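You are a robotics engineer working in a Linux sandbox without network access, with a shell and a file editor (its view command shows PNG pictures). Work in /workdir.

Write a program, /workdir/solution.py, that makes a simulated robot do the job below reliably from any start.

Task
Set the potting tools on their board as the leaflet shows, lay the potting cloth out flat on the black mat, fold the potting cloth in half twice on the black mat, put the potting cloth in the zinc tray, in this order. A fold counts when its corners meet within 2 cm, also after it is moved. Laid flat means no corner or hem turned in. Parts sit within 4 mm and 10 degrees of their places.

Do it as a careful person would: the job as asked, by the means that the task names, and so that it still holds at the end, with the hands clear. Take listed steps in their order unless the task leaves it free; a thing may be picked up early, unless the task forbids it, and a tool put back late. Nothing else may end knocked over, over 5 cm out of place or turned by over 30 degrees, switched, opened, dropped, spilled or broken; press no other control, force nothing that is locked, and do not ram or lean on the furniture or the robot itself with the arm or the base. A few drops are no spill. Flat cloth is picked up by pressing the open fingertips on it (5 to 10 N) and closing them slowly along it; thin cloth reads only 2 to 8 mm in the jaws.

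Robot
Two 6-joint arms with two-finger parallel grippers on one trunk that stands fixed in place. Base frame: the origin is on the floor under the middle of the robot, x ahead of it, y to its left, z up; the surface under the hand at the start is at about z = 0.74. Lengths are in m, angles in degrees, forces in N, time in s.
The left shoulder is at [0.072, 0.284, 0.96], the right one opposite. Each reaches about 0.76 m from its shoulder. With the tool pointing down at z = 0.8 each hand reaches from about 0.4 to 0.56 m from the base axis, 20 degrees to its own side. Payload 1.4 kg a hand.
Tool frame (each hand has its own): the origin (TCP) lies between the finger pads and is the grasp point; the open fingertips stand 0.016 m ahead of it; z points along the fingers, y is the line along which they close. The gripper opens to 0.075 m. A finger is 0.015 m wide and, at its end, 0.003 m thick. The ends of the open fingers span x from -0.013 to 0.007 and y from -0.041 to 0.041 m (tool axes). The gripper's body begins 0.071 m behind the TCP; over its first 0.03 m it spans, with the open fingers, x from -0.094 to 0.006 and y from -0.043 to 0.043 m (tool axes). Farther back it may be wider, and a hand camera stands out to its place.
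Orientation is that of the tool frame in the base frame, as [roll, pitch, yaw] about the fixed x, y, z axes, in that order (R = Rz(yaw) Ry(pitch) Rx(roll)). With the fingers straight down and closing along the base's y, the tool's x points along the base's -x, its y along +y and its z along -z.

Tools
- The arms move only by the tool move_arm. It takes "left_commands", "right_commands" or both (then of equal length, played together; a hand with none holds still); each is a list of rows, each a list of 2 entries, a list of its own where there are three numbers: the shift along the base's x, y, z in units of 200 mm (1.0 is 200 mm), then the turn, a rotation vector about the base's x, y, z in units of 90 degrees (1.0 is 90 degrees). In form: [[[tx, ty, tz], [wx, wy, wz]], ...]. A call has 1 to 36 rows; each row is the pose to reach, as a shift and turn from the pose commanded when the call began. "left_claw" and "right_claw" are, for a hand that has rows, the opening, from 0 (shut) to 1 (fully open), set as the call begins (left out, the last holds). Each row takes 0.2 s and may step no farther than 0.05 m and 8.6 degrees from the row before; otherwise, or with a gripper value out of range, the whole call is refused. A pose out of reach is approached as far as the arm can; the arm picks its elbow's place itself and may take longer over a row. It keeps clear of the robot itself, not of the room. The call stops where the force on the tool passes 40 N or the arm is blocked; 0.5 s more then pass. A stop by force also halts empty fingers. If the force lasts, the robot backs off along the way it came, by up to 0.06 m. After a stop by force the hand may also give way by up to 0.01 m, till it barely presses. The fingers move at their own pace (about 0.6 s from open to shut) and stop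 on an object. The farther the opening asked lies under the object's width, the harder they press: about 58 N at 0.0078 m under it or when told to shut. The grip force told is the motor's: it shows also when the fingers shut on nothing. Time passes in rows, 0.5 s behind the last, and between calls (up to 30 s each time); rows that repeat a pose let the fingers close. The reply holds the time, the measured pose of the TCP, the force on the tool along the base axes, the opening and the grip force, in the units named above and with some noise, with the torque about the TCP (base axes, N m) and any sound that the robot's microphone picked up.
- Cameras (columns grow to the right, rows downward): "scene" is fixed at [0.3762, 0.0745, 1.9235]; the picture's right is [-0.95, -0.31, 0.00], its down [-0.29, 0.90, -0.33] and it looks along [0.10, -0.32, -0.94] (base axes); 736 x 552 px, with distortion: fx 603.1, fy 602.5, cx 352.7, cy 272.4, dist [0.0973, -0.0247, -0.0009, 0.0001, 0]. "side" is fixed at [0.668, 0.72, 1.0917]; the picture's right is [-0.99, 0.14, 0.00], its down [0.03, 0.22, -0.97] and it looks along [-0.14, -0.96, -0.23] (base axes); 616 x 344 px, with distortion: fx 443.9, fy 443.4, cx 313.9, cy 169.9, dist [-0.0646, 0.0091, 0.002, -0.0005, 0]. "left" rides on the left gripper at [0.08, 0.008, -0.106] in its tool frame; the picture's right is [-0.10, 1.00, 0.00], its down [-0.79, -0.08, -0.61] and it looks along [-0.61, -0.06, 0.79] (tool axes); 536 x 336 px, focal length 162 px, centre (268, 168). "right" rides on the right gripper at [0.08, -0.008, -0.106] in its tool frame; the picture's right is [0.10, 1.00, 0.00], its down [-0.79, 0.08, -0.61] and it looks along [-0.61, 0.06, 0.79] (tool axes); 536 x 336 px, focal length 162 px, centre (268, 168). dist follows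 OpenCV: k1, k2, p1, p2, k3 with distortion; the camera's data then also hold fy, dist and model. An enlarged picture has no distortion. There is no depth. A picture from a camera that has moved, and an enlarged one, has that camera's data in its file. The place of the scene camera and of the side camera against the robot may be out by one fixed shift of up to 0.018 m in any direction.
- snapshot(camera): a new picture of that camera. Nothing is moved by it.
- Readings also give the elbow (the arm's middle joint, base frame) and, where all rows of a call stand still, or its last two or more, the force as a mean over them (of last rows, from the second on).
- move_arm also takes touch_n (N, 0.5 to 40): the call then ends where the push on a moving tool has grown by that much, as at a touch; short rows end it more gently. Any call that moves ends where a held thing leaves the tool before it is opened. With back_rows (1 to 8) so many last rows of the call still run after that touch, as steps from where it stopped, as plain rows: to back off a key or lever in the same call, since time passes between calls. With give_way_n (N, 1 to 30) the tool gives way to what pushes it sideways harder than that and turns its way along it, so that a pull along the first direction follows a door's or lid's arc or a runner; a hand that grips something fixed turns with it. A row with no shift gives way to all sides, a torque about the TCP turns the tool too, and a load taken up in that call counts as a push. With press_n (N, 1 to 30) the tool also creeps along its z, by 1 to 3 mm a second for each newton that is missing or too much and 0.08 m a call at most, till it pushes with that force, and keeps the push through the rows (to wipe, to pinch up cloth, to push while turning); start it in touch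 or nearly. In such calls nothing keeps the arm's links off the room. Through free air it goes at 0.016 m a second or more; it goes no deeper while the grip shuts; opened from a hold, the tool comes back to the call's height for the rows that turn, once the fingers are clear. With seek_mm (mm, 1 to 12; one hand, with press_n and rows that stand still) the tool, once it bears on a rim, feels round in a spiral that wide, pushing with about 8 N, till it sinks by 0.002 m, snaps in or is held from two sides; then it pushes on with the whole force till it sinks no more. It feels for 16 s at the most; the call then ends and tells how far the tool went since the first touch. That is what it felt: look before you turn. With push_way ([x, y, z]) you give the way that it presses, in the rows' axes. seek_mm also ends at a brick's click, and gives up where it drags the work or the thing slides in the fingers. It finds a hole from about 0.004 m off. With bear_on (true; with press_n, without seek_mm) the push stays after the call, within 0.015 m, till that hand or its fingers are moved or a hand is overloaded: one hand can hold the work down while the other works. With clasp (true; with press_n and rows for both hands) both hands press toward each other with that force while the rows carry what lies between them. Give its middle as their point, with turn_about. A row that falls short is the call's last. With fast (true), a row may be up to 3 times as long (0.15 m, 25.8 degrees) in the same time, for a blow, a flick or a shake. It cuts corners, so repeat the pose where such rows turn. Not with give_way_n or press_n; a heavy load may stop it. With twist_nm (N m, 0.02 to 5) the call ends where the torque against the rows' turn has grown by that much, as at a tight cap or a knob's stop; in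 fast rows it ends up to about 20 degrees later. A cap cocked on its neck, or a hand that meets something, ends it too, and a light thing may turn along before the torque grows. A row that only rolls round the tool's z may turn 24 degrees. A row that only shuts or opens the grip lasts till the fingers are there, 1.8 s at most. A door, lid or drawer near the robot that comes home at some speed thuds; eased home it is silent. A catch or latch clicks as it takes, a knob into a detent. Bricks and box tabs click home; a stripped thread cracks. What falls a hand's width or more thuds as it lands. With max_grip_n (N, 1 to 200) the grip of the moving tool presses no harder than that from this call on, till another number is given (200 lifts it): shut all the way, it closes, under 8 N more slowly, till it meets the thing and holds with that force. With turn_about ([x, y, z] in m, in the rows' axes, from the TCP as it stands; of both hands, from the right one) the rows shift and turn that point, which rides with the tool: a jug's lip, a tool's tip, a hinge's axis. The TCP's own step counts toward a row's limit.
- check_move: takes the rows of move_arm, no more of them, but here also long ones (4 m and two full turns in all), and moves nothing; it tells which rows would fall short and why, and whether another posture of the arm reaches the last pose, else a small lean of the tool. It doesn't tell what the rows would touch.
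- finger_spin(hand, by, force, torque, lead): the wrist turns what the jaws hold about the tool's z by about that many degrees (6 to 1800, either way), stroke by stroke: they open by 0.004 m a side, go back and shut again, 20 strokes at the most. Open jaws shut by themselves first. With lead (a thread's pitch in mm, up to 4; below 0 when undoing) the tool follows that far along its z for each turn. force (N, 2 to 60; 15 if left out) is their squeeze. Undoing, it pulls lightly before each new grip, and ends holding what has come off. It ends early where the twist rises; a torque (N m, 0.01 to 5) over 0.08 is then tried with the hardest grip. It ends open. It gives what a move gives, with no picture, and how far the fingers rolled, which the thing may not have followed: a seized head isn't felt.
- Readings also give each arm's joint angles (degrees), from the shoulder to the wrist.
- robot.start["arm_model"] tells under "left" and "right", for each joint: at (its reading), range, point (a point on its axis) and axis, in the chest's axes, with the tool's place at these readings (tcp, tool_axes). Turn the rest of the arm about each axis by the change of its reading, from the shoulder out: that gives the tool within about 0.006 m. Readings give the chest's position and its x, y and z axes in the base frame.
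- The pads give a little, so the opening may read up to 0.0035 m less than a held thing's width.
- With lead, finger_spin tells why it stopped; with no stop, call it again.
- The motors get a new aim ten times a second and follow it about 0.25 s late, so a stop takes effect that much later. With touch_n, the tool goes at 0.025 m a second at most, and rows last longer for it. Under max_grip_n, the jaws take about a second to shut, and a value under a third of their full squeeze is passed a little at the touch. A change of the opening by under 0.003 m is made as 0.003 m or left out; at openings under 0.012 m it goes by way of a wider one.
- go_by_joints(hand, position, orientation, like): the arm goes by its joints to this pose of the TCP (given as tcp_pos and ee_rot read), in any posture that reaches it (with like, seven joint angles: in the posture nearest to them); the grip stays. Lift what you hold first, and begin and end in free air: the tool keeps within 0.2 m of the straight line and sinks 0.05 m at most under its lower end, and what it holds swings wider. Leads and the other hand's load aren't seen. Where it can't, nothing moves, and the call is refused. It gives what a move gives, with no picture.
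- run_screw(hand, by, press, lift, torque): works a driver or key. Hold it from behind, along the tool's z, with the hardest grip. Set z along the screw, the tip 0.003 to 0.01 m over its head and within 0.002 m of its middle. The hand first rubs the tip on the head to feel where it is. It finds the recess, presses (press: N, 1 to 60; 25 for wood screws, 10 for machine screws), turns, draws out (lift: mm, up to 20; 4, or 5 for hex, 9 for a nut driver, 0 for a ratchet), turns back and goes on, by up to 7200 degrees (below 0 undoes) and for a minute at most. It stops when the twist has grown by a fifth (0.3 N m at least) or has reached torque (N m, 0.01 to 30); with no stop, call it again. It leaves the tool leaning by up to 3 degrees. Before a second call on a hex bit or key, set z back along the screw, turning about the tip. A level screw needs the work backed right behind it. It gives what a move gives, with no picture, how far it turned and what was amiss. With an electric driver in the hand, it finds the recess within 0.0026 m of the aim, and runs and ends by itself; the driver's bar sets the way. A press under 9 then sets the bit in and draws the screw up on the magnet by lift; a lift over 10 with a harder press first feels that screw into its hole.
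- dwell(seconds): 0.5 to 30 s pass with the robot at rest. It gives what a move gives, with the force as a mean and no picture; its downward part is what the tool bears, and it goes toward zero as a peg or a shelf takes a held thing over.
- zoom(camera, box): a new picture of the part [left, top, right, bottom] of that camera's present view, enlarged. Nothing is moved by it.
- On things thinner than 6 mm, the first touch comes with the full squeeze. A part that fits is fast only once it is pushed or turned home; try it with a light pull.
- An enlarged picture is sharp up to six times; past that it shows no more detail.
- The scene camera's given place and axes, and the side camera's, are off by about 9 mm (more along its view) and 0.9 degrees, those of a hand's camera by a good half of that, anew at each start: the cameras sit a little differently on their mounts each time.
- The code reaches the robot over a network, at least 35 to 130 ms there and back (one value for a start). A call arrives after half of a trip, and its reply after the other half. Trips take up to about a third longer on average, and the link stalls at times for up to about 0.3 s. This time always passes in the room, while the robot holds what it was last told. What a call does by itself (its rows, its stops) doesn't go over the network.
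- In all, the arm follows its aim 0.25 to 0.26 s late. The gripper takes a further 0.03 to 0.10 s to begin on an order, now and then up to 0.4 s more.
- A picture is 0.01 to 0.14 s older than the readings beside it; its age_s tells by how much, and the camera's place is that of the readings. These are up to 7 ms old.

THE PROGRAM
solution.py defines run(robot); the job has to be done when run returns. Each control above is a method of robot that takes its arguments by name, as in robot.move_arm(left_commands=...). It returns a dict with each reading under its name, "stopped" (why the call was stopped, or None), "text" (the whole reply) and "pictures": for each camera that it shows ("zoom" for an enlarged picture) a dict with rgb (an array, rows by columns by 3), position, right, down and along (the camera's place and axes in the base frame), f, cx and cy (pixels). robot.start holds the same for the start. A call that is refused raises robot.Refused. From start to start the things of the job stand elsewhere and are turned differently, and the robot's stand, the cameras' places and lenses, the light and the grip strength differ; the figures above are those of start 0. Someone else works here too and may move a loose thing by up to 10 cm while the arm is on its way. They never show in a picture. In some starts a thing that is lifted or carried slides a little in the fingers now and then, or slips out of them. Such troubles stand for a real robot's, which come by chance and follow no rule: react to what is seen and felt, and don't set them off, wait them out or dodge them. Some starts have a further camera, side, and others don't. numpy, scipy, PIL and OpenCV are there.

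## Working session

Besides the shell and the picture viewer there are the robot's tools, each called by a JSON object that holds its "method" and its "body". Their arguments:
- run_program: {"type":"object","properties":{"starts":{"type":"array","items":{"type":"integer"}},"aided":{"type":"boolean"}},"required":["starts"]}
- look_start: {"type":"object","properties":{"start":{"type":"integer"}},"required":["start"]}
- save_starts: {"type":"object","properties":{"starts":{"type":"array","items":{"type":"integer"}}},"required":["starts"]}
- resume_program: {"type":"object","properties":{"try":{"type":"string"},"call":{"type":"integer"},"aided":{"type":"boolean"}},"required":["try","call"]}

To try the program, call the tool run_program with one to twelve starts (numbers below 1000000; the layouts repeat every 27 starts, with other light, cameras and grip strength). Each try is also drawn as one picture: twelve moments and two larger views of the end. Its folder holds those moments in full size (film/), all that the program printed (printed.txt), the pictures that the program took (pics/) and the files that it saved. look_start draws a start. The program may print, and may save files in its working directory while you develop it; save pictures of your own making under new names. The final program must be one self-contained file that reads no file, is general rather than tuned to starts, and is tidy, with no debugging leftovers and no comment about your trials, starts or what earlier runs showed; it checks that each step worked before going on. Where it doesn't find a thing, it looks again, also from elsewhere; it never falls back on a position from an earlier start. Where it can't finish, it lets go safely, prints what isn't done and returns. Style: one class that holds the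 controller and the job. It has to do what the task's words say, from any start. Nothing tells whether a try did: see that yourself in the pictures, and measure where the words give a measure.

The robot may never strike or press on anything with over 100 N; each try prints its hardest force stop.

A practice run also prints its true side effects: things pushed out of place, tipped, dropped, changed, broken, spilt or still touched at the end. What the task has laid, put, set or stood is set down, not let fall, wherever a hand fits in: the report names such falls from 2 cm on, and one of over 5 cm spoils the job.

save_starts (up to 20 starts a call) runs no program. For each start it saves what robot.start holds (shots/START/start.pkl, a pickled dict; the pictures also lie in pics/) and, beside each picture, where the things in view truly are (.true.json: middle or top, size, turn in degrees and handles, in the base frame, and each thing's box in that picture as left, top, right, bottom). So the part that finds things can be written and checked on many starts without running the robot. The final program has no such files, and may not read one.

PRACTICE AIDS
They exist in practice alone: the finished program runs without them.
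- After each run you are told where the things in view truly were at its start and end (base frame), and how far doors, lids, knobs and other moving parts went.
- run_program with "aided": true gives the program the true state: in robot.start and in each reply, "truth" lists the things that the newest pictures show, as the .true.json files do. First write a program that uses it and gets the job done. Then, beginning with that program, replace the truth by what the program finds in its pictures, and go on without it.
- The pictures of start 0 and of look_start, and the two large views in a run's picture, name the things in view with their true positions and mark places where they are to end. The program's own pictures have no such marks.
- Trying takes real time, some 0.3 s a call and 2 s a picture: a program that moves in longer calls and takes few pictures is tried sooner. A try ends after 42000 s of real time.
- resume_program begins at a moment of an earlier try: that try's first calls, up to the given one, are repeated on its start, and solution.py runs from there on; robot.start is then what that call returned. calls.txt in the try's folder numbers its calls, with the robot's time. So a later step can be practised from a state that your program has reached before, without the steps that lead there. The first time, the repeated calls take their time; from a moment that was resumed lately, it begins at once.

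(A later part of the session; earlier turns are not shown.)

```bash
cd /workdir && cat src/a_geom.py src/b_vision.py
```

```text
"""Potting kit: set the tools on their board, spread the cloth, fold it twice, put it in the tray."""
import itertools
import math
from types import SimpleNamespace as NS

import cv2
import numpy as np
from scipy import ndimage, optimize
from scipy.spatial import cKDTree
from scipy.spatial.transform import Rotation

HANDS = ("left", "right")
SIDE = {"left": 1.0, "right": -1.0}
OTHER = {"left": "right", "right": "left"}
UP = np.array([0.0, 0.0, 1.0])


# ---------------------------------------------------------------- geometry

def unit(v):
    v = np.asarray(v, float)
    return v / (np.linalg.norm(v) + 1e-12)


def norm(v):
    return float(np.linalg.norm(v))


def wrap(a):
    return (a + math.pi) % (2 * math.pi) - math.pi


def heading(v):
    return math.atan2(v[1], v[0])


def direction(a):
    return np.array([math.cos(a), math.sin(a)])


def turn(vector):
    return cv2.Rodrigues(np.asarray(vector, float).reshape(3, 1))[0]


def turn_of(R):
    return Rotation.from_matrix(R[:3, :3]).as_rotvec()


def pose(R=None, p=None):
    T = np.eye(4)
    if R is not None:
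        T[:3, :3] = R
    if p is not None:
        T[:3, 3] = p
    return T


def flat_pose(x, y, z, yaw):
    return pose(turn([0, 0, yaw]), [x, y, z])


def inverse(T):
    return pose(T[:3, :3].T, -T[:3, :3].T @ T[:3, 3])


def apply(T, points):
    return np.asarray(points, float) @ T[:3, :3].T + T[:3, 3]


def shifted(T, by):
    return pose(T[:3, :3], T[:3, 3] + np.asarray(by, float))


def blend(A, B, s):
    R = turn(s * turn_of(B[:3, :3] @ A[:3, :3].T)) @ A[:3, :3]
    return pose(R, A[:3, 3] + s * (B[:3, 3] - A[:3, 3]))


def pose_change(A, B):
    """The shift and the turn, along the outer axes, that lead from one pose to another."""
    return np.array([B[:3, 3] - A[:3, 3], turn_of(B[:3, :3] @ A[:3, :3].T)])


def lift_to(xy, z):
    xy = np.asarray(xy, float)[..., :2]
    return np.concatenate([xy, np.broadcast_to(z, xy.shape[:-1])[..., None]], -1)


def hand_axes(yaw, lean=0.0, toward=None):
    """Tool axes with the fingers down and the gripper's back facing yaw, then leaning their tips toward a heading."""
    R = turn([0, 0, yaw]) @ np.diag([-1.0, 1.0, -1.0])
    toward = yaw if toward is None else toward
    return turn(lean * np.array([math.sin(toward), -math.cos(toward), 0.0])) @ R


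# ---------------------------------------------------------------- arm kinematics

SHOULDER = {h: np.array([0.06, 0.3 * SIDE[h], 0.96]) for h in HANDS}
UPPER_ARM, FOREARM, FOREARM_SET = 0.264, math.hypot(0.245, 0.06), math.atan2(0.06, 0.245)
WRIST_LINK, WRIST_IN_TOOL = 0.074, np.array([-0.044, 0.0, -0.1663])
JOINT_LOW = np.radians([-148, -88, 2, -88, 2, -118])
JOINT_HIGH = np.radians([173, 118, 175, 88, 178, 118])


def solve_arm(hand, T):
    """Joint angles for tool poses (... x 4 x 4), and the slack to the nearest limit (radians; below 0 is out of reach)."""
    s = SIDE[hand]
    x, y, z = T[..., :3, 0], T[..., :3, 1], T[..., :3, 2]
    w = T[..., :3, 3] + T[..., :3, :3] @ WRIST_IN_TOOL - SHOULDER[hand]
    swing = np.arctan2(w[..., 1], w[..., 0])
    c, n = np.cos(swing), np.sin(swing)
    z_out, z_side = c * z[..., 0] + n * z[..., 1], c * z[..., 1] - n * z[..., 0]
    pitch = np.arctan2(z_out, z[..., 2]) % (2 * np.pi)
    q5 = np.arccos(np.clip(-s * z_side, -1, 1))
    pivot = np.stack([c * np.cos(pitch), n * np.cos(pitch), -np.sin(pitch)], -1)
    q6 = s * np.arctan2((y * pivot).sum(-1), (x * pivot).sum(-1))
    out = np.hypot(w[..., 0], w[..., 1]) - 0.02 - WRIST_LINK * np.sin(pitch)
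    high = w[..., 2] - WRIST_LINK * np.cos(pitch)
    bend_cos = (out ** 2 + high ** 2 - UPPER_ARM ** 2 - FOREARM ** 2) / (2 * UPPER_ARM * FOREARM)
    bend = np.arccos(np.clip(bend_cos, -1, 1))
    q2 = np.arctan2(out, high) - np.arctan2(FOREARM * np.sin(bend), UPPER_ARM + FOREARM * np.cos(bend))
    q3 = bend + FOREARM_SET
    q = np.stack([-s * swing, q2, q3, pitch - q2 - q3, q5, q6], -1)
    slack = np.minimum(q - JOINT_LOW, JOINT_HIGH - q).min(-1)
    return q, np.minimum(slack, np.where(bend_cos < 1, bend - 0.2, 0.8 - bend_cos))


def arm_joints(hand, q):
    """Shoulder, elbow, forearm end and wrist of an arm at these joint angles (... x 4 x 3)."""
    swing = -SIDE[hand] * q[..., 0]
    angles = np.stack([q[..., 1], q[..., 1] + q[..., 2] - FOREARM_SET, q[..., 1] + q[..., 2] + q[..., 3]], -1)
    lengths = np.array([UPPER_ARM, FOREARM, WRIST_LINK])
    start = np.zeros_like(angles[..., :1])
    out = 0.02 + np.concatenate([start, np.cumsum(lengths * np.sin(angles), -1)], -1)
    high = np.concatenate([start, np.cumsum(lengths * np.cos(angles), -1)], -1)
    return SHOULDER[hand] + np.stack([out * np.cos(swing)[..., None], out * np.sin(swing)[..., None], high], -1)


def tool_pose(hand, q):
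    s = SIDE[hand]
    R = (turn([0, 0, -s * q[0]]) @ turn([0, q[1] + q[2] + q[3], 0]) @ turn([-s * q[4], 0, 0]) @ turn([0, q[5], 0])
         @ turn([s * math.pi / 2, 0, 0]))
    return pose(R, arm_joints(hand, np.asarray(q))[3] - R @ WRIST_IN_TOOL)


def read_pose(reading, hand):
    R = Rotation.from_euler("xyz", reading[hand + "_ee_rot"], degrees=True).as_matrix()
    return pose(R, reading[hand + "_tcp_pos"])


# ---------------------------------------------------------------- cameras

def camera_of(picture):
    axes = np.array([picture["right"], picture["down"], picture["along"]], float).T
    u, _, vt = np.linalg.svd(axes)
    dist = picture.get("dist")
    return NS(T=pose(u @ vt, picture["position"]), rgb=picture.get("rgb"),
              f=np.array([picture["f"], picture.get("fy", picture["f"])], float),
              c=np.array([picture["cx"], picture["cy"]], float) - 0.5,
              dist=np.zeros(5) if dist is None else np.array(dist, float))


def moved_camera(cam, T):
    return NS(**{**vars(cam), "T": T})


def distortion(cam, n):
    k1, k2, p1, p2, k3 = cam.dist[:5]
    x, y = n[..., 0], n[..., 1]
    r2 = np.minimum(x * x + y * y, 1.5)
    k = 1 + r2 * (k1 + r2 * (k2 + r2 * k3))
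    return np.stack([x * k + 2 * p1 * x * y + p2 * (r2 + 2 * x * x), y * k + p1 * (r2 + 2 * y * y) + 2 * p2 * x * y], -1)


def project(cam, points):
    v = (np.asarray(points, float) - cam.T[:3, 3]) @ cam.T[:3, :3]
    n = v[..., :2] / np.maximum(v[..., 2:], 1e-4)
    if cam.dist.any():
        n = distortion(cam, n)
    return n * cam.f + cam.c


def rays(cam, pixels):
    seen = (np.asarray(pixels, float) - cam.c) / cam.f
    n = seen
    if cam.dist.any():
        for _ in range(8):
            n = n + seen - distortion(cam, n)
    return lift_to(n, 1.0) @ cam.T[:3, :3].T


def on_plane(cam, pixels, z):
    d = rays(cam, pixels)
    return cam.T[:3, 3] + d * ((z - cam.T[2, 3]) / d[..., 2])[..., None]


def sample(image, pixels):
    px = np.clip(pixels, -1e4, 1e4).astype(np.float32)
    return cv2.remap(image, px[..., 0], px[..., 1], cv2.INTER_LINEAR, borderMode=cv2.BORDER_CONSTANT)


def in_view(cam, pixels, margin=1):
    h, w = cam.rgb.shape[:2]
    return ((pixels[..., 0] >= margin) & (pixels[..., 0] <= w - 1 - margin)
            & (pixels[..., 1] >= margin) & (pixels[..., 1] <= h - 1 - margin))


# ---------------------------------------------------------------- colours and outlines

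TABLE_GREEN = np.array([105.0, 128.0, 110.0])
# Ranges of log(red / green), log(blue / green) and log(green), with the softness of the first two.
COLOURS = {
    "table": ((-0.32, -0.09), (-0.30, -0.04), (3.6, 9.0), 0.06),
    "mat": ((-0.05, 0.13), (-0.06, 0.16), (3.3, 4.72), 0.05),
    "zinc": ((-0.04, 0.12), (-0.08, 0.12), (4.55, 9.0), 0.05),
    "white": ((-0.07, 0.14), (-0.15, 0.10), (5.05, 9.0), 0.05),
    "pale": ((-0.10, 0.18), (-0.22, 0.12), (4.6, 9.0), 0.06),
    "grey": ((-0.10, 0.18), (-0.22, 0.14), (3.7, 9.0), 0.06),
    "wood": ((0.17, 0.48), (-0.45, -0.09), (3.6, 5.15), 0.06),
    "red": ((0.65, 2.2), (-0.42, 0.20), (2.6, 5.1), 0.15),
    "orange": ((0.40, 1.3), (-2.2, -0.55), (3.0, 9.0), 0.15),
    "yellow": ((-0.10, 0.36), (-2.5, -0.55), (3.6, 9.0), 0.12),
    "green": ((-2.0, -0.33), (-1.6, -0.28), (2.8, 9.0), 0.1),
    "blue": ((-1.4, -0.1), (0.2, 1.1), (3.2, 9.0), 0.12),
    "purple": ((0.22, 0.9), (0.42, 1.4), (3.0, 9.0), 0.15),
    "tan": ((0.11, 0.42), (-0.75, -0.24), (3.0, 9.0), 0.06),
    "black": ((-0.18, 0.25), (-0.25, 0.25), (0.0, 4.3), 0.1),
    "cloth": ((0.03, 0.55), (-0.55, -0.10), (3.7, 9.0), 0.05),
}


def colour_gain(rgb):
    """Per-channel gain that brings the table's green to its usual value, or None where too little table shows."""
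    f = cv2.blur(rgb.astype(np.float32), (3, 3))
    red, green, blue = f.transpose(2, 0, 1)
    table = (green > 1.1 * red) & (green > 1.03 * blue) & (green > 50) & (blue > 0.72 * green) & (red > 0.65 * green)
    return TABLE_GREEN / np.median(f[table], 0) if table.mean() > 0.01 else None


def develop(cam, gain):
    """Adds the balanced picture and its logarithmic colour coordinates to a camera."""
    raw = cv2.GaussianBlur(cam.rgb.astype(np.float32), (0, 0), 0.6)
    burnt = np.clip((raw.max(2, keepdims=True) - 235) / 20, 0, 1) * (raw.min(2, keepdims=True) > 225)
    cam.image = (raw * (gain * (1 - burnt) + gain.mean() * burnt)).astype(np.float32)
    logs = np.log(cam.image + 8)
    cam.tones = np.dstack([logs[..., 0] - logs[..., 1], logs[..., 2] - logs[..., 1], logs[..., 1]])
    cam.maps = {}
    return cam


def likeness(cam, colour):
    """How much each pixel has this colour (0 to 1); several colours may be joined by '+'."""
    if colour not in cam.maps:
        if "+" in colour:
            cam.maps[colour] = np.max([likeness(cam, c) for c in colour.split("+")], 0)
        else:
            *ranges, soft = COLOURS[colour]
            inside = [np.minimum(cam.tones[..., i] - low, high - cam.tones[..., i]) / s
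                      for i, ((low, high), s) in enumerate(zip(ranges, (soft, soft, 0.25)))]
            cam.maps[colour] = np.clip(np.min(inside, 0) + 0.5, 0, 1).astype(np.float32)
    return cam.maps[colour]


def box_outline(middle, half, step, corner=0.0015):
    """Points on a level rectangle's sides with their outward normals."""
    points, normals = [], []
    for axis, sign in itertools.product((0, 1), (1, -1)):
        reach = half[1 - axis] - corner
        along = np.linspace(-reach, reach, max(2, int(2 * reach / step) + 1))
        p, n = np.zeros((len(along), 3)), np.zeros((len(along), 3))
        p[:, axis], p[:, 1 - axis], n[:, axis] = sign * half[axis], along, sign
        points.append(p + [middle[0], middle[1], 0])
        normals.append(n)
    return np.concatenate(points), np.concatenate(normals)


def box_grid(middle, half, step, z=0.0):
    xs, ys = (np.linspace(m - h, m + h, max(1, round(2 * h / step) + 1)) if h else [m] for m, h in zip(middle, half))
    return lift_to(np.array(list(itertools.product(xs, ys))), z)


def edge(points, normals, inside, outside=None, tangents=None):
    """A stretch of outline in a thing's own frame, with the colours on its two sides."""
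    tangents = np.cross(UP, normals) if tangents is None else tangents
    return NS(points=points, normals=normals, tangents=tangents, inside=inside, outside=outside)


def stands_out(inside, outside, inner, outer):
    """How well an outline shows, by its colour's likeness and by the picture's values on its two sides."""
    step = np.linalg.norm((inner - outer) / (inner + outer + 60), axis=-1)
    return inside * (1 - 0.4 * outside) * 1.2 * step / (step + 0.025)


def trace(cam, T, edges, reach, hidden=None):
    """Looks for each outline point within reach pixels across the outline; gives model points, pixels and normals."""
    found, tried = [], 0
    offsets = np.arange(-reach - 3, reach + 3.01, 0.5)
    for e in edges:
        P = apply(T, e.points)
        u = project(cam, P)
        usable = in_view(cam, u, 3) & ((P - cam.T[:3, 3]) @ cam.T[:3, 2] > 0.02)
        if hidden is not None:
            usable &= sample(hidden, u[None])[0] == 0
        if not usable.any():
            continue
        P, u = P[usable], u[usable]
        tried += len(P)
        t = project(cam, P + 5e-4 * e.tangents[usable] @ T[:3, :3].T) - u
        m = np.stack([t[:, 1], -t[:, 0]], 1) / (np.linalg.norm(t, axis=1, keepdims=True) + 1e-9)
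        m *= np.where(((project(cam, P + 5e-4 * e.normals[usable] @ T[:3, :3].T) - u) * m).sum(1) < 0, -1, 1)[:, None]
        line = u[:, None] + offsets[None, :, None] * m[:, None]

        def sides(colour):
            mean = ndimage.uniform_filter1d(sample(likeness(cam, colour), line), 4, axis=1)
            return mean[:, 2:-9], mean[:, 10:-1]

        profile = sample(cam.image, line)
        before, after = sides(e.inside)
        if e.outside:
            score = np.minimum(before - after, sides(e.outside)[1] * 1.3)
        else:
            score = stands_out(before, after, profile[:, 2:-9], profile[:, 9:-2])
        score = score * in_view(cam, line[:, 6:-5]) * (1 - 0.25 * np.abs(offsets[6:-5]) / (reach + 3))
        slope = np.linalg.norm(profile[:, 2:] - profile[:, :-2], axis=2)
        rows = np.arange(len(P))[:, None]
        near = np.clip(score.argmax(1)[:, None] + 5 + np.arange(-4, 5), 1, slope.shape[1] - 2)
        peak = near[rows[:, 0], (slope[rows, near] * np.hanning(15)[3:-3]).argmax(1)]
        a, b, c = slope[rows, peak[:, None] + [-1, 0, 1]].T
        offset = offsets[peak + 1] + 0.5 * np.clip(0.5 * (a - c) / np.minimum(a - 2 * b + c, -1e-6), -1, 1)
        good = score.max(1) > 0.35
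        found.append((e.points[usable][good], (u + offset[:, None] * m)[good], m[good]))
    if not found:
        return NS(points=np.zeros((0, 3)), pixels=np.zeros((0, 2)), normals=np.zeros((0, 2)), tried=0)
    points, pixels, normals = (np.concatenate(x) for x in zip(*found))
    return NS(points=points, pixels=pixels, normals=normals, tried=tried)


def fit_outlines(views, spread, reaches, start=None, tolerance=1.0):
    """Fits parameters with a normal prior of this spread; views(v) lists (camera, pose, edges, hidden) to be matched."""
    spread = np.asarray(spread, float)
    v = np.zeros(len(spread)) if start is None else np.asarray(start, float) / spread
    for reach in reaches:
        traces = [trace(cam, T, edges() if callable(edges) else edges, reach, hidden)
                  for cam, T, edges, hidden in views(v * spread)]
        scale = max(reach / 4, 0.5 * tolerance)

        def misses(w):
            return np.concatenate([((project(cam, apply(T, t.points)) - t.pixels) * t.normals).sum(1)
                                   for (cam, T, _, _), t in zip(views(w * spread), traces)])

        for _ in range(4):
            miss = misses(v)
            J = np.stack([(misses(v + 1e-3 * d) - miss) / 1e-3 for d in np.eye(len(v))], 1)
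            weight = 1 / (1 + (miss / scale) ** 2) / (3 * scale) ** 2
            information = (J.T * weight) @ J + np.eye(len(v))
            v = v - np.linalg.solve(information, (J.T * weight) @ miss + v)
    good = np.abs(misses(v)) < tolerance
    return NS(v=v * spread, good=int(good.sum()), share=good.sum() / max(1, sum(t.tried for t in traces)),
              covariance=np.linalg.inv(information) * np.outer(spread, spread))


def nudged(T, v):
    """A pose turned about its own origin by v[:3] and shifted by v[3:], both along the outer axes."""
    return pose(turn(v[:3]) @ T[:3, :3], T[:3, 3] + v[3:6])


def slid(T, v):
    return nudged(T, np.array([0, 0, v[2], v[0], v[1], 0]))


def pattern_scores(cam, pattern, poses):
    """How well a pattern of (points, colour, weight) shows at each of the poses (n x 4 x 4)."""
    total = np.zeros(len(poses))
    for points, colour, weight in pattern:
        image = likeness(cam, colour)
        for i in range(0, len(poses), 8000):
            T = poses[i:i + 8000]
            P = points @ T[:, :3, :3].transpose(0, 2, 1) + T[:, None, :3, 3]
            total[i:i + 8000] += weight * sample(image, project(cam, P)).mean(1)
    return total


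def level_poses(places, yaws, base=None):
    """Every place with every heading, as n x 4 x 4 poses; base turns the thing first."""
    R = Rotation.from_rotvec(np.outer(yaws, UP)).as_matrix()
    T = np.tile(np.eye(4), (len(places), len(yaws), 1, 1))
    T[..., :3, :3] = R if base is None else R @ base
    T[..., :3, 3] = np.asarray(places)[:, None]
    return T.reshape(-1, 4, 4)


def best_match(cam, pattern, poses, step, yaw_step, keep=6):
    """The pose where a pattern shows best, refined round the best candidates, and its score."""
    scores = pattern_scores(cam, pattern, poses)
    best = poses[np.argsort(-scores)[:keep]]
    for _ in range(3):
        step, yaw_step = step / 2, yaw_step / 2
        moves = [np.array(m) * [step, step, yaw_step] for m in itertools.product((0, -1, 1), repeat=3)]
        trials = np.array([[slid(T, m) for m in moves] for T in best])
        scores = pattern_scores(cam, pattern, trials.reshape(-1, 4, 4)).reshape(len(best), -1)
        best = trials[np.arange(len(best)), scores.argmax(1)]
    return best[scores.max(1).argmax()], float(scores.max())


def places_of_colour(cam, colour, z, step, beside=None):
    """Grid places on the level z, over the table's part of the room, where the colour shows, if need be beside another."""
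    grid, image = box_grid((0.45, 0.0), (0.5, 1.05), step, z), likeness(cam, colour)
    if beside:
        image = image * (cv2.blur(likeness(cam, beside), (19, 19)) > 0.3)
    return grid[sample(image, project(cam, grid)[None])[0] > 0.4]


# ---------------------------------------------------------------- mat, board, tray and leaflet

TABLE_Z, MAT_Z, TRAY_Z, BOARD_Z = 0.74, 0.742, 0.7445, 0.7608
MAT_HALF = np.array([0.225, 0.225])
TRAY_HALF, TRAY_RIM = np.array([0.16, 0.145]), 0.012
BOARD_HALF, BOARD_THICK = np.array([0.092, 0.175]), 0.02
TAGS = {"white": 0.01, "purple": -0.03, "blue": -0.07, "yellow": -0.11, "red": -0.15}
TAG_X, TAG_HALF = 0.0415, np.array([0.032, 0.008])

MAT_EDGES = [edge(*box_outline((0, 0), MAT_HALF, 0.008), "mat", "table")]
TAG_EDGES = [edge(*box_outline((TAG_X, y), TAG_HALF, 0.003), colour, "wood") for colour, y in TAGS.items()]
MAT_PATTERN = [(box_outline((0, 0), MAT_HALF - 0.02, 0.03)[0], "mat", 1.0),
               (box_outline((0, 0), MAT_HALF - 0.02, 0.03)[0], "table", -2.0),
               (box_outline((0, 0), MAT_HALF + 0.02, 0.03)[0], "table", 1.5)]
BOARD_PATTERN = [(box_grid((TAG_X, y), (0.024, 0), 0.016), colour, 0.16) for colour, y in TAGS.items()] + [
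    (box_outline((0, 0), BOARD_HALF - 0.008, 0.03)[0], "wood", 0.6),
    (box_outline((0, 0), BOARD_HALF + 0.014, 0.03)[0], "table+mat", 0.5)]
TRAY_PATTERN = [(box_outline((0, 0), TRAY_HALF - 0.012, 0.025)[0], "zinc", 1.0),
                (box_outline((0, 0), TRAY_HALF - 0.012, 0.025)[0], "table", -1.0),
                (box_outline((0, 0), TRAY_HALF + 0.012, 0.025)[0], "zinc", -0.5),
                (box_outline((0, 0), TRAY_HALF + 0.012, 0.025)[0], "table+mat", 1.0)]


def board_edges(cam, board):
    """The tags, and those of the board's top edges that this camera sees against the table."""
    points, normals = box_outline((0, 0), BOARD_HALF, 0.004)
    far = ((apply(inverse(board), cam.T[:3, 3]) - points) * normals).sum(1) < 0
    return TAG_EDGES + [edge(points[far], normals[far], "wood", "table+mat")]


def find_mat(cam):
    places = box_grid((0.45, 0.0), (0.24, 0.51), 0.03, MAT_Z)
    return best_match(cam, MAT_PATTERN, level_poses(places, np.radians(np.arange(0, 90, 7.5))), 0.03, 0.13)


def find_board(cam):
    """The board is sought with one of its tags on that tag's colour."""
    poses = [level_poses(places_of_colour(cam, colour, BOARD_Z, 0.01, beside), np.radians(np.arange(0, 360, 6)))
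             @ pose(p=[-TAG_X, -TAGS[colour], 0]) for colour, beside in (("blue", None), ("purple", None), ("red", None), ("white", "wood"))]
    poses = np.concatenate(poses)
    return best_match(cam, BOARD_PATTERN, poses, 0.012, 0.1, 12) if len(poses) else (None, 0.0)


def find_tray(cam, known=None):
    """The tray's pose and score; of its two like headings, the one nearer to a known pose's."""
    places = box_grid(*(((0.45, 0.0), (0.39, 0.9)) if known is None else (known[:2, 3], (0.16, 0.16))), 0.02, TRAY_Z + 0.008)
    yaws = np.radians(np.arange(-90, 90, 9)) + (0 if known is None else heading(known[:, 0]))
    T, score = best_match(cam, TRAY_PATTERN, level_poses(places, yaws), 0.02, 0.16, 12)
    return shifted(T, [0, 0, -0.008]), score
```

```bash
cd /workdir && cat src/c_body.py src/d_space.py src/e_cloth_vision.py
```

```text
# ---------------------------------------------------------------- the robot's own shape and errors

PLATFORM = (np.array([0.04, 0.0, 0.83]), np.array([0.12, 0.43, 0.032]))
PARKED = np.radians([-100, -5, 105, 70, 90, 0])
ROW_UNITS, ROW_LIMITS = np.array([0.2, math.pi / 2]), np.array([0.0495, 0.148])
FULL_GAP, TIP = 0.075, 0.016
FINGERTIP = np.array([0.0, 0.0, TIP])
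# Sections of a finger: height along the tool's z, x of its back edge, and thickness.
FINGER = ((0.016, -0.005, 0.003), (0.008, -0.012, 0.005), (0.0, -0.018, 0.008), (-0.009, -0.028, 0.011),
          (-0.019, -0.042, 0.015), (-0.03, -0.066, 0.018), (-0.047, -0.096, 0.024))


def nominal_mount(hand):
    s = SIDE[hand]
    along, right = unit([-0.6085, -0.0595 * s, 0.7913]), unit([-0.0973 * s, 0.9953, 0.0])
    return pose(np.array([right, np.cross(along, right), along]).T, [0.0792, 0.008 * s - 0.0007, -0.106])


MOUNT = {h: nominal_mount(h) for h in HANDS}
HAND_LENS = {"f": np.array([162.0, 162.0]), "c": np.array([267.5, 167.5]), "dist": np.zeros(5)}
# Spreads of an arm's errors: joint zeros, backlash, sag of joints 2 to 5, its foot, and its camera's turn and shift.
ERROR_SPREAD = np.concatenate([np.radians([2.0] * 6), np.radians([0.1, 0.1, 0.1, 0.25, 0.25, 0.4]),
                               np.radians([2.0, 2.0, 5.0, 4.0]), [0.012, 0.012, 0.008], np.radians([0.6] * 3), [0.004] * 3])
FRICTION_BAND = np.radians([0.38, 1.35, 0.85, 0.65, 0.64, 0.58])


def joint_errors(errors, q, sense):
    """True less read joint angles; sense is the way each joint last moved."""
    pitch = q[..., 1] + q[..., 2] + q[..., 3]
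    hand = 0.14 * np.sin(pitch)
    fore = hand + FOREARM * np.sin(q[..., 1] + q[..., 2] - FOREARM_SET)
    zero = np.zeros_like(hand)
    levers = np.stack([zero, fore + UPPER_ARM * np.sin(q[..., 1]) - 0.35, fore - 0.25, hand, 0.07 * np.cos(q[..., 4]), zero], -1)
    return errors[:6] + errors[6:12] * sense + np.r_[0, errors[12:16], 0] * levers


def true_pose(hand, errors, q, sense):
    return shifted(tool_pose(hand, q + joint_errors(errors, q, sense)), errors[16:19])


def true_mount(hand, errors):
    return nudged(MOUNT[hand], errors[19:25])


# The corners of the open fingertips that a hand's camera sees farthest out.
TIP_CORNERS = np.array([[0.0062, s * (FULL_GAP / 2 + 0.0015), TIP - 0.0006] for s in (-1, 1)])


def fingertip_pixels(hand, pictures):
    """Where the open fingertips show in a hand's camera: they alone stay dark in all of its pictures."""
    brightest, found = np.max([p.rgb for p in pictures], 0).mean(2).astype(np.float32), []
    for x, y in project(NS(T=MOUNT[hand], **HAND_LENS), TIP_CORNERS).astype(int) - 20:
        patch = cv2.resize(brightest[y:y + 48, x:x + 40], None, fx=5, fy=5, interpolation=cv2.INTER_CUBIC)
        dark = np.percentile(patch[-60:], 15)
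        labels = ndimage.label(ndimage.binary_opening(patch < dark + 22, iterations=3))[0]
        core = labels == 1 + np.bincount(labels[-5], minlength=2)[1:].argmax()
        light = np.maximum(ndimage.grey_dilation(ndimage.grey_opening(patch, 15), 17), dark + 44)
        rows, columns = np.nonzero(ndimage.binary_dilation(core, iterations=5) & (patch < (dark + light) / 2))
        top = (columns[rows < rows.min() + 5].mean(), rows.min()) if len(rows) else (0, 0)
        found.append(np.add(top, 0.5) / 5 - 0.5 + [x, y])
    return np.array(found)


def friction_load(q):
    """The shoulder's friction grows with the arm's reach; factors on FRICTION_BAND."""
    reach = UPPER_ARM * math.sin(q[1]) + 0.5 * FOREARM * math.sin(q[1] + q[2] - FOREARM_SET)
    return np.array([1, 0.3 + 2.5 * abs(reach), 1, 1, 1, 1])


def box_corners(middle, half):
    return np.asarray(middle) + np.array(list(itertools.product((-1, 1), repeat=3))) * half


def paint_hull(mask, cam, points):
    """Paints the convex hull of the points that lie in front of the camera."""
    points = points[(points - cam.T[:3, 3]) @ cam.T[:3, 2] > 0.008]
    if len(points) > 2:
        pixels = np.clip(project(cam, points), -4000, 4000)
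        cv2.fillConvexPoly(mask, cv2.convexHull(np.round(pixels).astype(np.int32)), 1)


def hand_blocks(gap):
    """Convex pieces that hold a gripper with this opening, as corner points in its tool frame."""
    fingers = [np.array([[x, s * (gap / 2 + y), z] for z, xs, thick in ((TIP, (-0.013, 0.007), 0.003), (-0.075, (-0.1, 0.007), 0.03))
                         for x in xs for y in (0, thick)]) for s in (1, -1)]
    return fingers + [box_corners([-0.044, 0, -0.087], [0.052, 0.06, 0.018]), box_corners([-0.044, 0, -0.14], [0.04, 0.04, 0.04])]


def cover(cam, mask):
    """Blanks every colour where the mask is set."""
    cam.covered = mask > 0
    cam.tones[cam.covered] = (5.0, 5.0, 0.0)
    cam.maps = {}
    return cam


STIFFNESS = np.array([80.0, 80.0, 80.0, 20.0, 10.0, 10.0])


def give(hand, q):
    """How far the motors' aims, and the commanded fingertips, must lead for each newton that those push straight down."""
    tips = np.array([apply(tool_pose(hand, q + d), FINGERTIP) for d in np.vstack([np.zeros(6), 1e-4 * np.eye(6)])])
    J = (tips[1:] - tips[0]) / 1e-4
    lead = -J @ UP / STIFFNESS
    return lead, J.T @ lead


# ---------------------------------------------------------------- free space

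def solid(T, half, radius=0.0):
    """A box with this pose and half size, grown sideways by a radius; with no width it is a cylinder."""
    return NS(T=T, half=np.asarray(half, float), radius=radius)


def distance_to(s, points):
    d = np.abs((points - s.T[:3, 3]) @ s.T[:3, :3]) - s.half
    x, y, z = d[..., 0], d[..., 1], d[..., 2]
    side = np.hypot(np.maximum(x, 0), np.maximum(y, 0)) + np.minimum(np.maximum(x, y), 0) - s.radius
    return np.hypot(np.maximum(side, 0), np.maximum(z, 0)) + np.minimum(np.maximum(side, z), 0)


def hand_balls(gap):
    """Balls (x, y, z, radius) that fill out a gripper with this opening, its wrist and its camera, in the tool frame."""
    balls = []
    for s, (z, back, thick) in itertools.product((1, -1), FINGER):
        r = thick / 2
        xs = np.linspace(back + r, 0.007 - r, math.ceil((0.007 - back) / max(0.012, thick)) + 1)
        balls += [(x, s * (gap / 2 + r), z - r * (z > 0.01), r) for x in xs]
    balls += [(x, y, -0.073, 0.014) for x in np.linspace(-0.083, -0.005, 4) for y in np.linspace(-0.033, 0.033, 4)]
    balls += [(-0.044, 0, z, 0.033) for z in (-0.1, -0.13)] + [(-0.088, 0, -0.1, 0.02), (*WRIST_IN_TOOL, 0.052)]
    return np.array(balls + [(x, 0, -0.12, 0.013) for x in (0.0, 0.025, 0.05, 0.07)] + [(0.093, 0, -0.117, 0.024)])


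def arm_balls(hand, q):
    """Centres (... x n x 3) and radii of balls along the upper arm, the forearm and the wrist link."""
    joints = arm_joints(hand, q)
    centres = [joints[..., i, :] * (1 - s) + joints[..., i + 1, :] * s
               for i, s in ((0, 0.4), (0, 0.7), (1, 0), (1, 0.2), (1, 0.4), (1, 0.6), (1, 0.8), (2, 0), (2, 0.5))]
    return np.stack(centres, -2), np.array([0.04, 0.04, 0.055, 0.055, 0.05, 0.045, 0.045, 0.045, 0.045])


def placed(T, points):
    """The points under each of the poses (m x n x 3)."""
    return points @ np.swapaxes(T[..., :3, :3], -1, -2) + T[..., None, :3, 3]


def least_distance(solids, centres, radii):
    """For each of m sets of balls, the least distance to any of the solids, up to 5 cm."""
    least = np.full(len(centres), 0.05)
    middle = centres.mean(1)
    size = np.linalg.norm(centres - middle[:, None], axis=2).max(1) + radii.max()
    for s in solids:
        near = distance_to(s, middle) - size < least
        if near.any():
            least[near] = np.minimum(least[near], (distance_to(s, centres[near]) - radii).min(1))
    return least


# Tool axes for an arm that points along x: every roll, with leans outward and to either side.
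STANCES = np.array([turn([side, 0, 0]) @ hand_axes(yaw, lean, 0.0) for yaw in np.radians(np.arange(-112, 113, 14))
                    for lean in np.radians(np.arange(-24, 101, 8)) for side in np.radians([-22, 0, 22])])
NEAR_TURNS = np.array([turn([side, 0, 0]) @ turn([0, lean, 0]) for lean in np.radians(np.arange(-48, 49, 6))
                       for side in np.radians([-12, 0, 12])])


def tip_poses(R, points):
    """Tool poses with these axes that put the fingertips at the points."""
    T = np.tile(np.eye(4), (len(R), 1, 1))
    T[:, :3, :3], T[:, :3, 3] = R, points - R @ FINGERTIP
    return T


def waypoints(corners, spacing):
    """The polylines of one or two hands (hands x corners x 3) cut up in step, and each cut's place among the corners."""
    corners = np.asarray(corners, float)
    parts, places = [], []
    for i in range(corners.shape[1] - 1):
        count = math.ceil(np.linalg.norm(corners[:, i + 1] - corners[:, i], axis=1).max() / spacing + 1e-6)
        s = (np.arange(count) + 1) / count
        parts.append(corners[:, i, None] * (1 - s[:, None]) + corners[:, i + 1, None] * s[:, None])
        places.append(i + s)
    return np.concatenate(parts, 1), np.concatenate(places)


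def arms_crossing(places):
    """A rough cost for hands at these places (n x 2 for each) that stand in the way of each other's arm."""
    cost = 0.0
    for h in HANDS:
        arm, other = places[h] - SHOULDER[h][:2], places[OTHER[h]] - SHOULDER[h][:2]
        aside = SIDE[h] * (arm[:, 1] * other[:, 0] - arm[:, 0] * other[:, 1]) / np.linalg.norm(arm, axis=1)
        cost = cost + 25 * np.maximum(0.15 - aside, 0) * ((arm * (other - arm)).sum(1) < 0)
    return cost


# ---------------------------------------------------------------- seeing the cloth

CLOTH_SIDE = 0.376
STRIPE_PERIOD, STRIPE_WIDTH, STRIPE_INSETS = 0.047, 0.003, (0.005, 0.027)
PLAN_STEP = 0.001
PINCH_GAP, FOLD_GAP, HEM_INSET = 0.045, 0.06, 0.014
FOLD_DRAG, RIDGE = 0.03, 0.025


def across(v):
    """The level vector a quarter turn to the left."""
    v = np.asarray(v, float)
    return np.stack([-v[..., 1], v[..., 0]], -1)


def map_value(ground, layer, points):
    i = np.clip(np.round((np.asarray(points)[..., :2] - ground.origin) / 0.01).astype(int), 0, len(layer) - 1)
    return layer[i[..., 0], i[..., 1]]


def plan_points(middle, half):
    ticks = np.arange(-half, half, PLAN_STEP)
    return np.stack(np.meshgrid(middle[0] + ticks, middle[1] + ticks), -1)


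def plan_sample(view, layer, points):
    return sample(layer, (np.asarray(points)[..., :2] - view.origin) / PLAN_STEP)


def cloth_view(origin, tones, unknown, near=None):
    """The cloth in a plan of colour tones: its mask, its outline (anticlockwise, every 2 mm) and its stripes."""
    smooth = cv2.GaussianBlur(tones, (0, 0), 1.0)
    warm = (smooth[..., 0] - smooth[..., 1] > 0.17) & (smooth[..., 0] > 0.035) & (smooth[..., 0] < 0.6) & ~unknown
    warm = cv2.morphologyEx(warm.astype(np.uint8), cv2.MORPH_OPEN, np.ones((5, 5), np.uint8))
    contours = cv2.findContours(cv2.morphologyEx(warm, cv2.MORPH_CLOSE, np.ones((3, 3), np.uint8)), cv2.RETR_EXTERNAL,
                                cv2.CHAIN_APPROX_NONE)[0]
    contours = [c for c in contours if cv2.contourArea(c) > 0.002 / PLAN_STEP ** 2]
    if not contours:
        return None
    contour = max(contours, key=lambda c: cv2.contourArea(c) if near is None
                  else cv2.pointPolygonTest(c, ((near - origin) / PLAN_STEP).tolist(), True))
    mask = cv2.fillPoly(np.zeros_like(warm), [contour], 1).astype(np.float32)
    line = ndimage.gaussian_filter1d(contour[:, 0].astype(float), 1.5, axis=0, mode="wrap")
    line = line if cv2.contourArea(contour, True) > 0 else line[::-1]
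    run = np.r_[0, np.cumsum(np.linalg.norm(np.diff(line, axis=0, append=line[:1]), axis=1))]
    outline = np.stack([np.interp(np.arange(0, run[-1], 2.0), run[:-1], c, period=run[-1]) for c in line.T], 1)
    view = NS(origin=np.asarray(origin), mask=mask, red=smooth[..., 0].copy(), bright=smooth[..., 2].copy(),
              outline=origin + outline * PLAN_STEP, share=float(mask.sum()) * (PLAN_STEP / CLOTH_SIDE) ** 2,
              middle=origin + np.argwhere(mask).mean(0)[::-1] * PLAN_STEP,
              depth=cv2.distanceTransform(mask.astype(np.uint8), cv2.DIST_L2, 5) * PLAN_STEP,
              unknown=cv2.dilate(unknown.astype(np.float32), np.ones((9, 9), np.uint8)))
    view.corners = outline_corners(view)
    return view


def stripe_match(view, tip, sides, size=0.046):
    """How well the stripes by a corner run as they do at one of the cloth's own corners, and that corner's insets."""
    ticks = np.arange(0.003, size, 0.0015)
    grid = tip + ticks[:, None, None] * sides[0] + ticks[None, :, None] * sides[1]
    inside = plan_sample(view, view.depth, grid) > 0.002
    if inside.mean() < 0.5:
        return 0.0, (0, 0)
    red = plan_sample(view, view.red, grid)[inside]
    red = unit(np.minimum(red, np.percentile(red, 92)) - np.minimum(red, np.percentile(red, 92)).mean())
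    phases = np.add.outer(STRIPE_INSETS, np.linspace(-0.004, 0.004, 5)).ravel()
    off = (ticks - phases[:, None] + STRIPE_PERIOD / 2) % STRIPE_PERIOD - STRIPE_PERIOD / 2
    stripes = np.exp(-0.5 * (off / STRIPE_WIDTH) ** 2)
    models = np.maximum(stripes[:, None, :, None], stripes[None, :, None, :])[:, :, inside]
    models = models - models.mean(2, keepdims=True)
    scores = models @ red / (np.linalg.norm(models, axis=2) + 1e-9)
    i, j = np.unravel_index(scores.argmax(), scores.shape)
    return float(scores[i, j]), (int(i >= 5), int(j >= 5))


def outline_corners(view):
    """The points of the outline that stick out, each rated as a corner of the cloth's own (0 to 1)."""
    P = view.outline
    ahead, behind = (np.roll(P, -s * 15, 0) - np.roll(P, -s * 2, 0) for s in (1, -1))
    opening = np.arctan2((across(ahead) * behind).sum(1), (ahead * behind).sum(1)) % (2 * math.pi)
    chord = np.linalg.norm(np.roll(P, -10, 0) - np.roll(P, 10, 0), axis=1) + (opening > 2.5)
    corners = []
    for i in np.flatnonzero((chord == ndimage.minimum_filter1d(chord, 17, mode="wrap")) & (opening < 2.4)):
        lines, bend = [], 0.0
        for s in (1, -1):
            arc = P[(i + s * np.arange(3, 20)) % len(P)]
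            _, spread, axes = np.linalg.svd(arc - arc.mean(0))
            lines.append((arc.mean(0), axes[0] * np.sign(axes[0] @ (arc[-1] - arc[0]))))
            bend = max(bend, spread[1] / math.sqrt(len(arc)))
        (a, u), (b, v) = lines
        angle = math.atan2(across(u) @ v, u @ v) % (2 * math.pi)
        tip = a + u * (across(v) @ (b - a)) / (across(v) @ u) if 0.5 < angle < 2.5 else P[i]
        blunt = float(np.linalg.norm(P - tip, axis=1).min())
        tip = tip if blunt < 0.008 else P[i]
        stripes, insets = stripe_match(view, tip, (u, v)) if 0.9 < angle < 2.2 else (0.0, (0, 0))
        own = (np.clip((stripes - 0.3) / 0.35, 0, 1) * np.clip(1.5 - abs(angle - math.pi / 2) / 0.4, 0, 1)
               * np.clip(1.6 - blunt / 0.006, 0, 1) * np.clip(1.6 - bend / 0.002, 0.2, 1))
        if not plan_sample(view, view.unknown, P[None, i:i + 1])[0, 0]:
            corners.append(NS(tip=tip, sides=(u, v), angle=angle, insets=insets, own=float(own), index=i, stripes=stripes, blunt=blunt, bend=bend))
    return corners


def grip_by_corner(view, corner, along, gap, play=0.5):
    """The place next to a corner where both fingertips, closing about along a heading, stand on the cloth."""
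    places = corner.tip + box_grid((0, 0), (0.07, 0.07), 0.002)[:, :2]
    best = None
    for off in np.linspace(-play, play, 5):
        u = direction(along + off)
        prints = np.array([a * (gap / 2 + 0.0015) * u + b * across(u) for a in (-1, 1) for b in (-0.006, 0.006)])
        margin = plan_sample(view, view.depth, places[:, None] + prints).min(1)
        cost = np.linalg.norm(places - corner.tip, axis=1) + 20 * np.maximum(0.005 - margin, 0) + 0.025 * abs(off)
        if best is None or cost.min() < best.cost:
            best = NS(point=places[cost.argmin()], along=along + off, cost=float(cost.min()))
    return best


def hem_between(view, a, b):
    """Whether the outline runs nearly straight from one corner to the other."""
    count, u = len(view.outline), unit(b.tip - a.tip)
    for start, end in ((a.index, b.index), (b.index, a.index)):
        arc = view.outline[(start + np.arange((end - start) % count + 1)) % count]
        if np.abs((arc - a.tip) @ across(u)).max() < 0.03:
            return True
    return False
```

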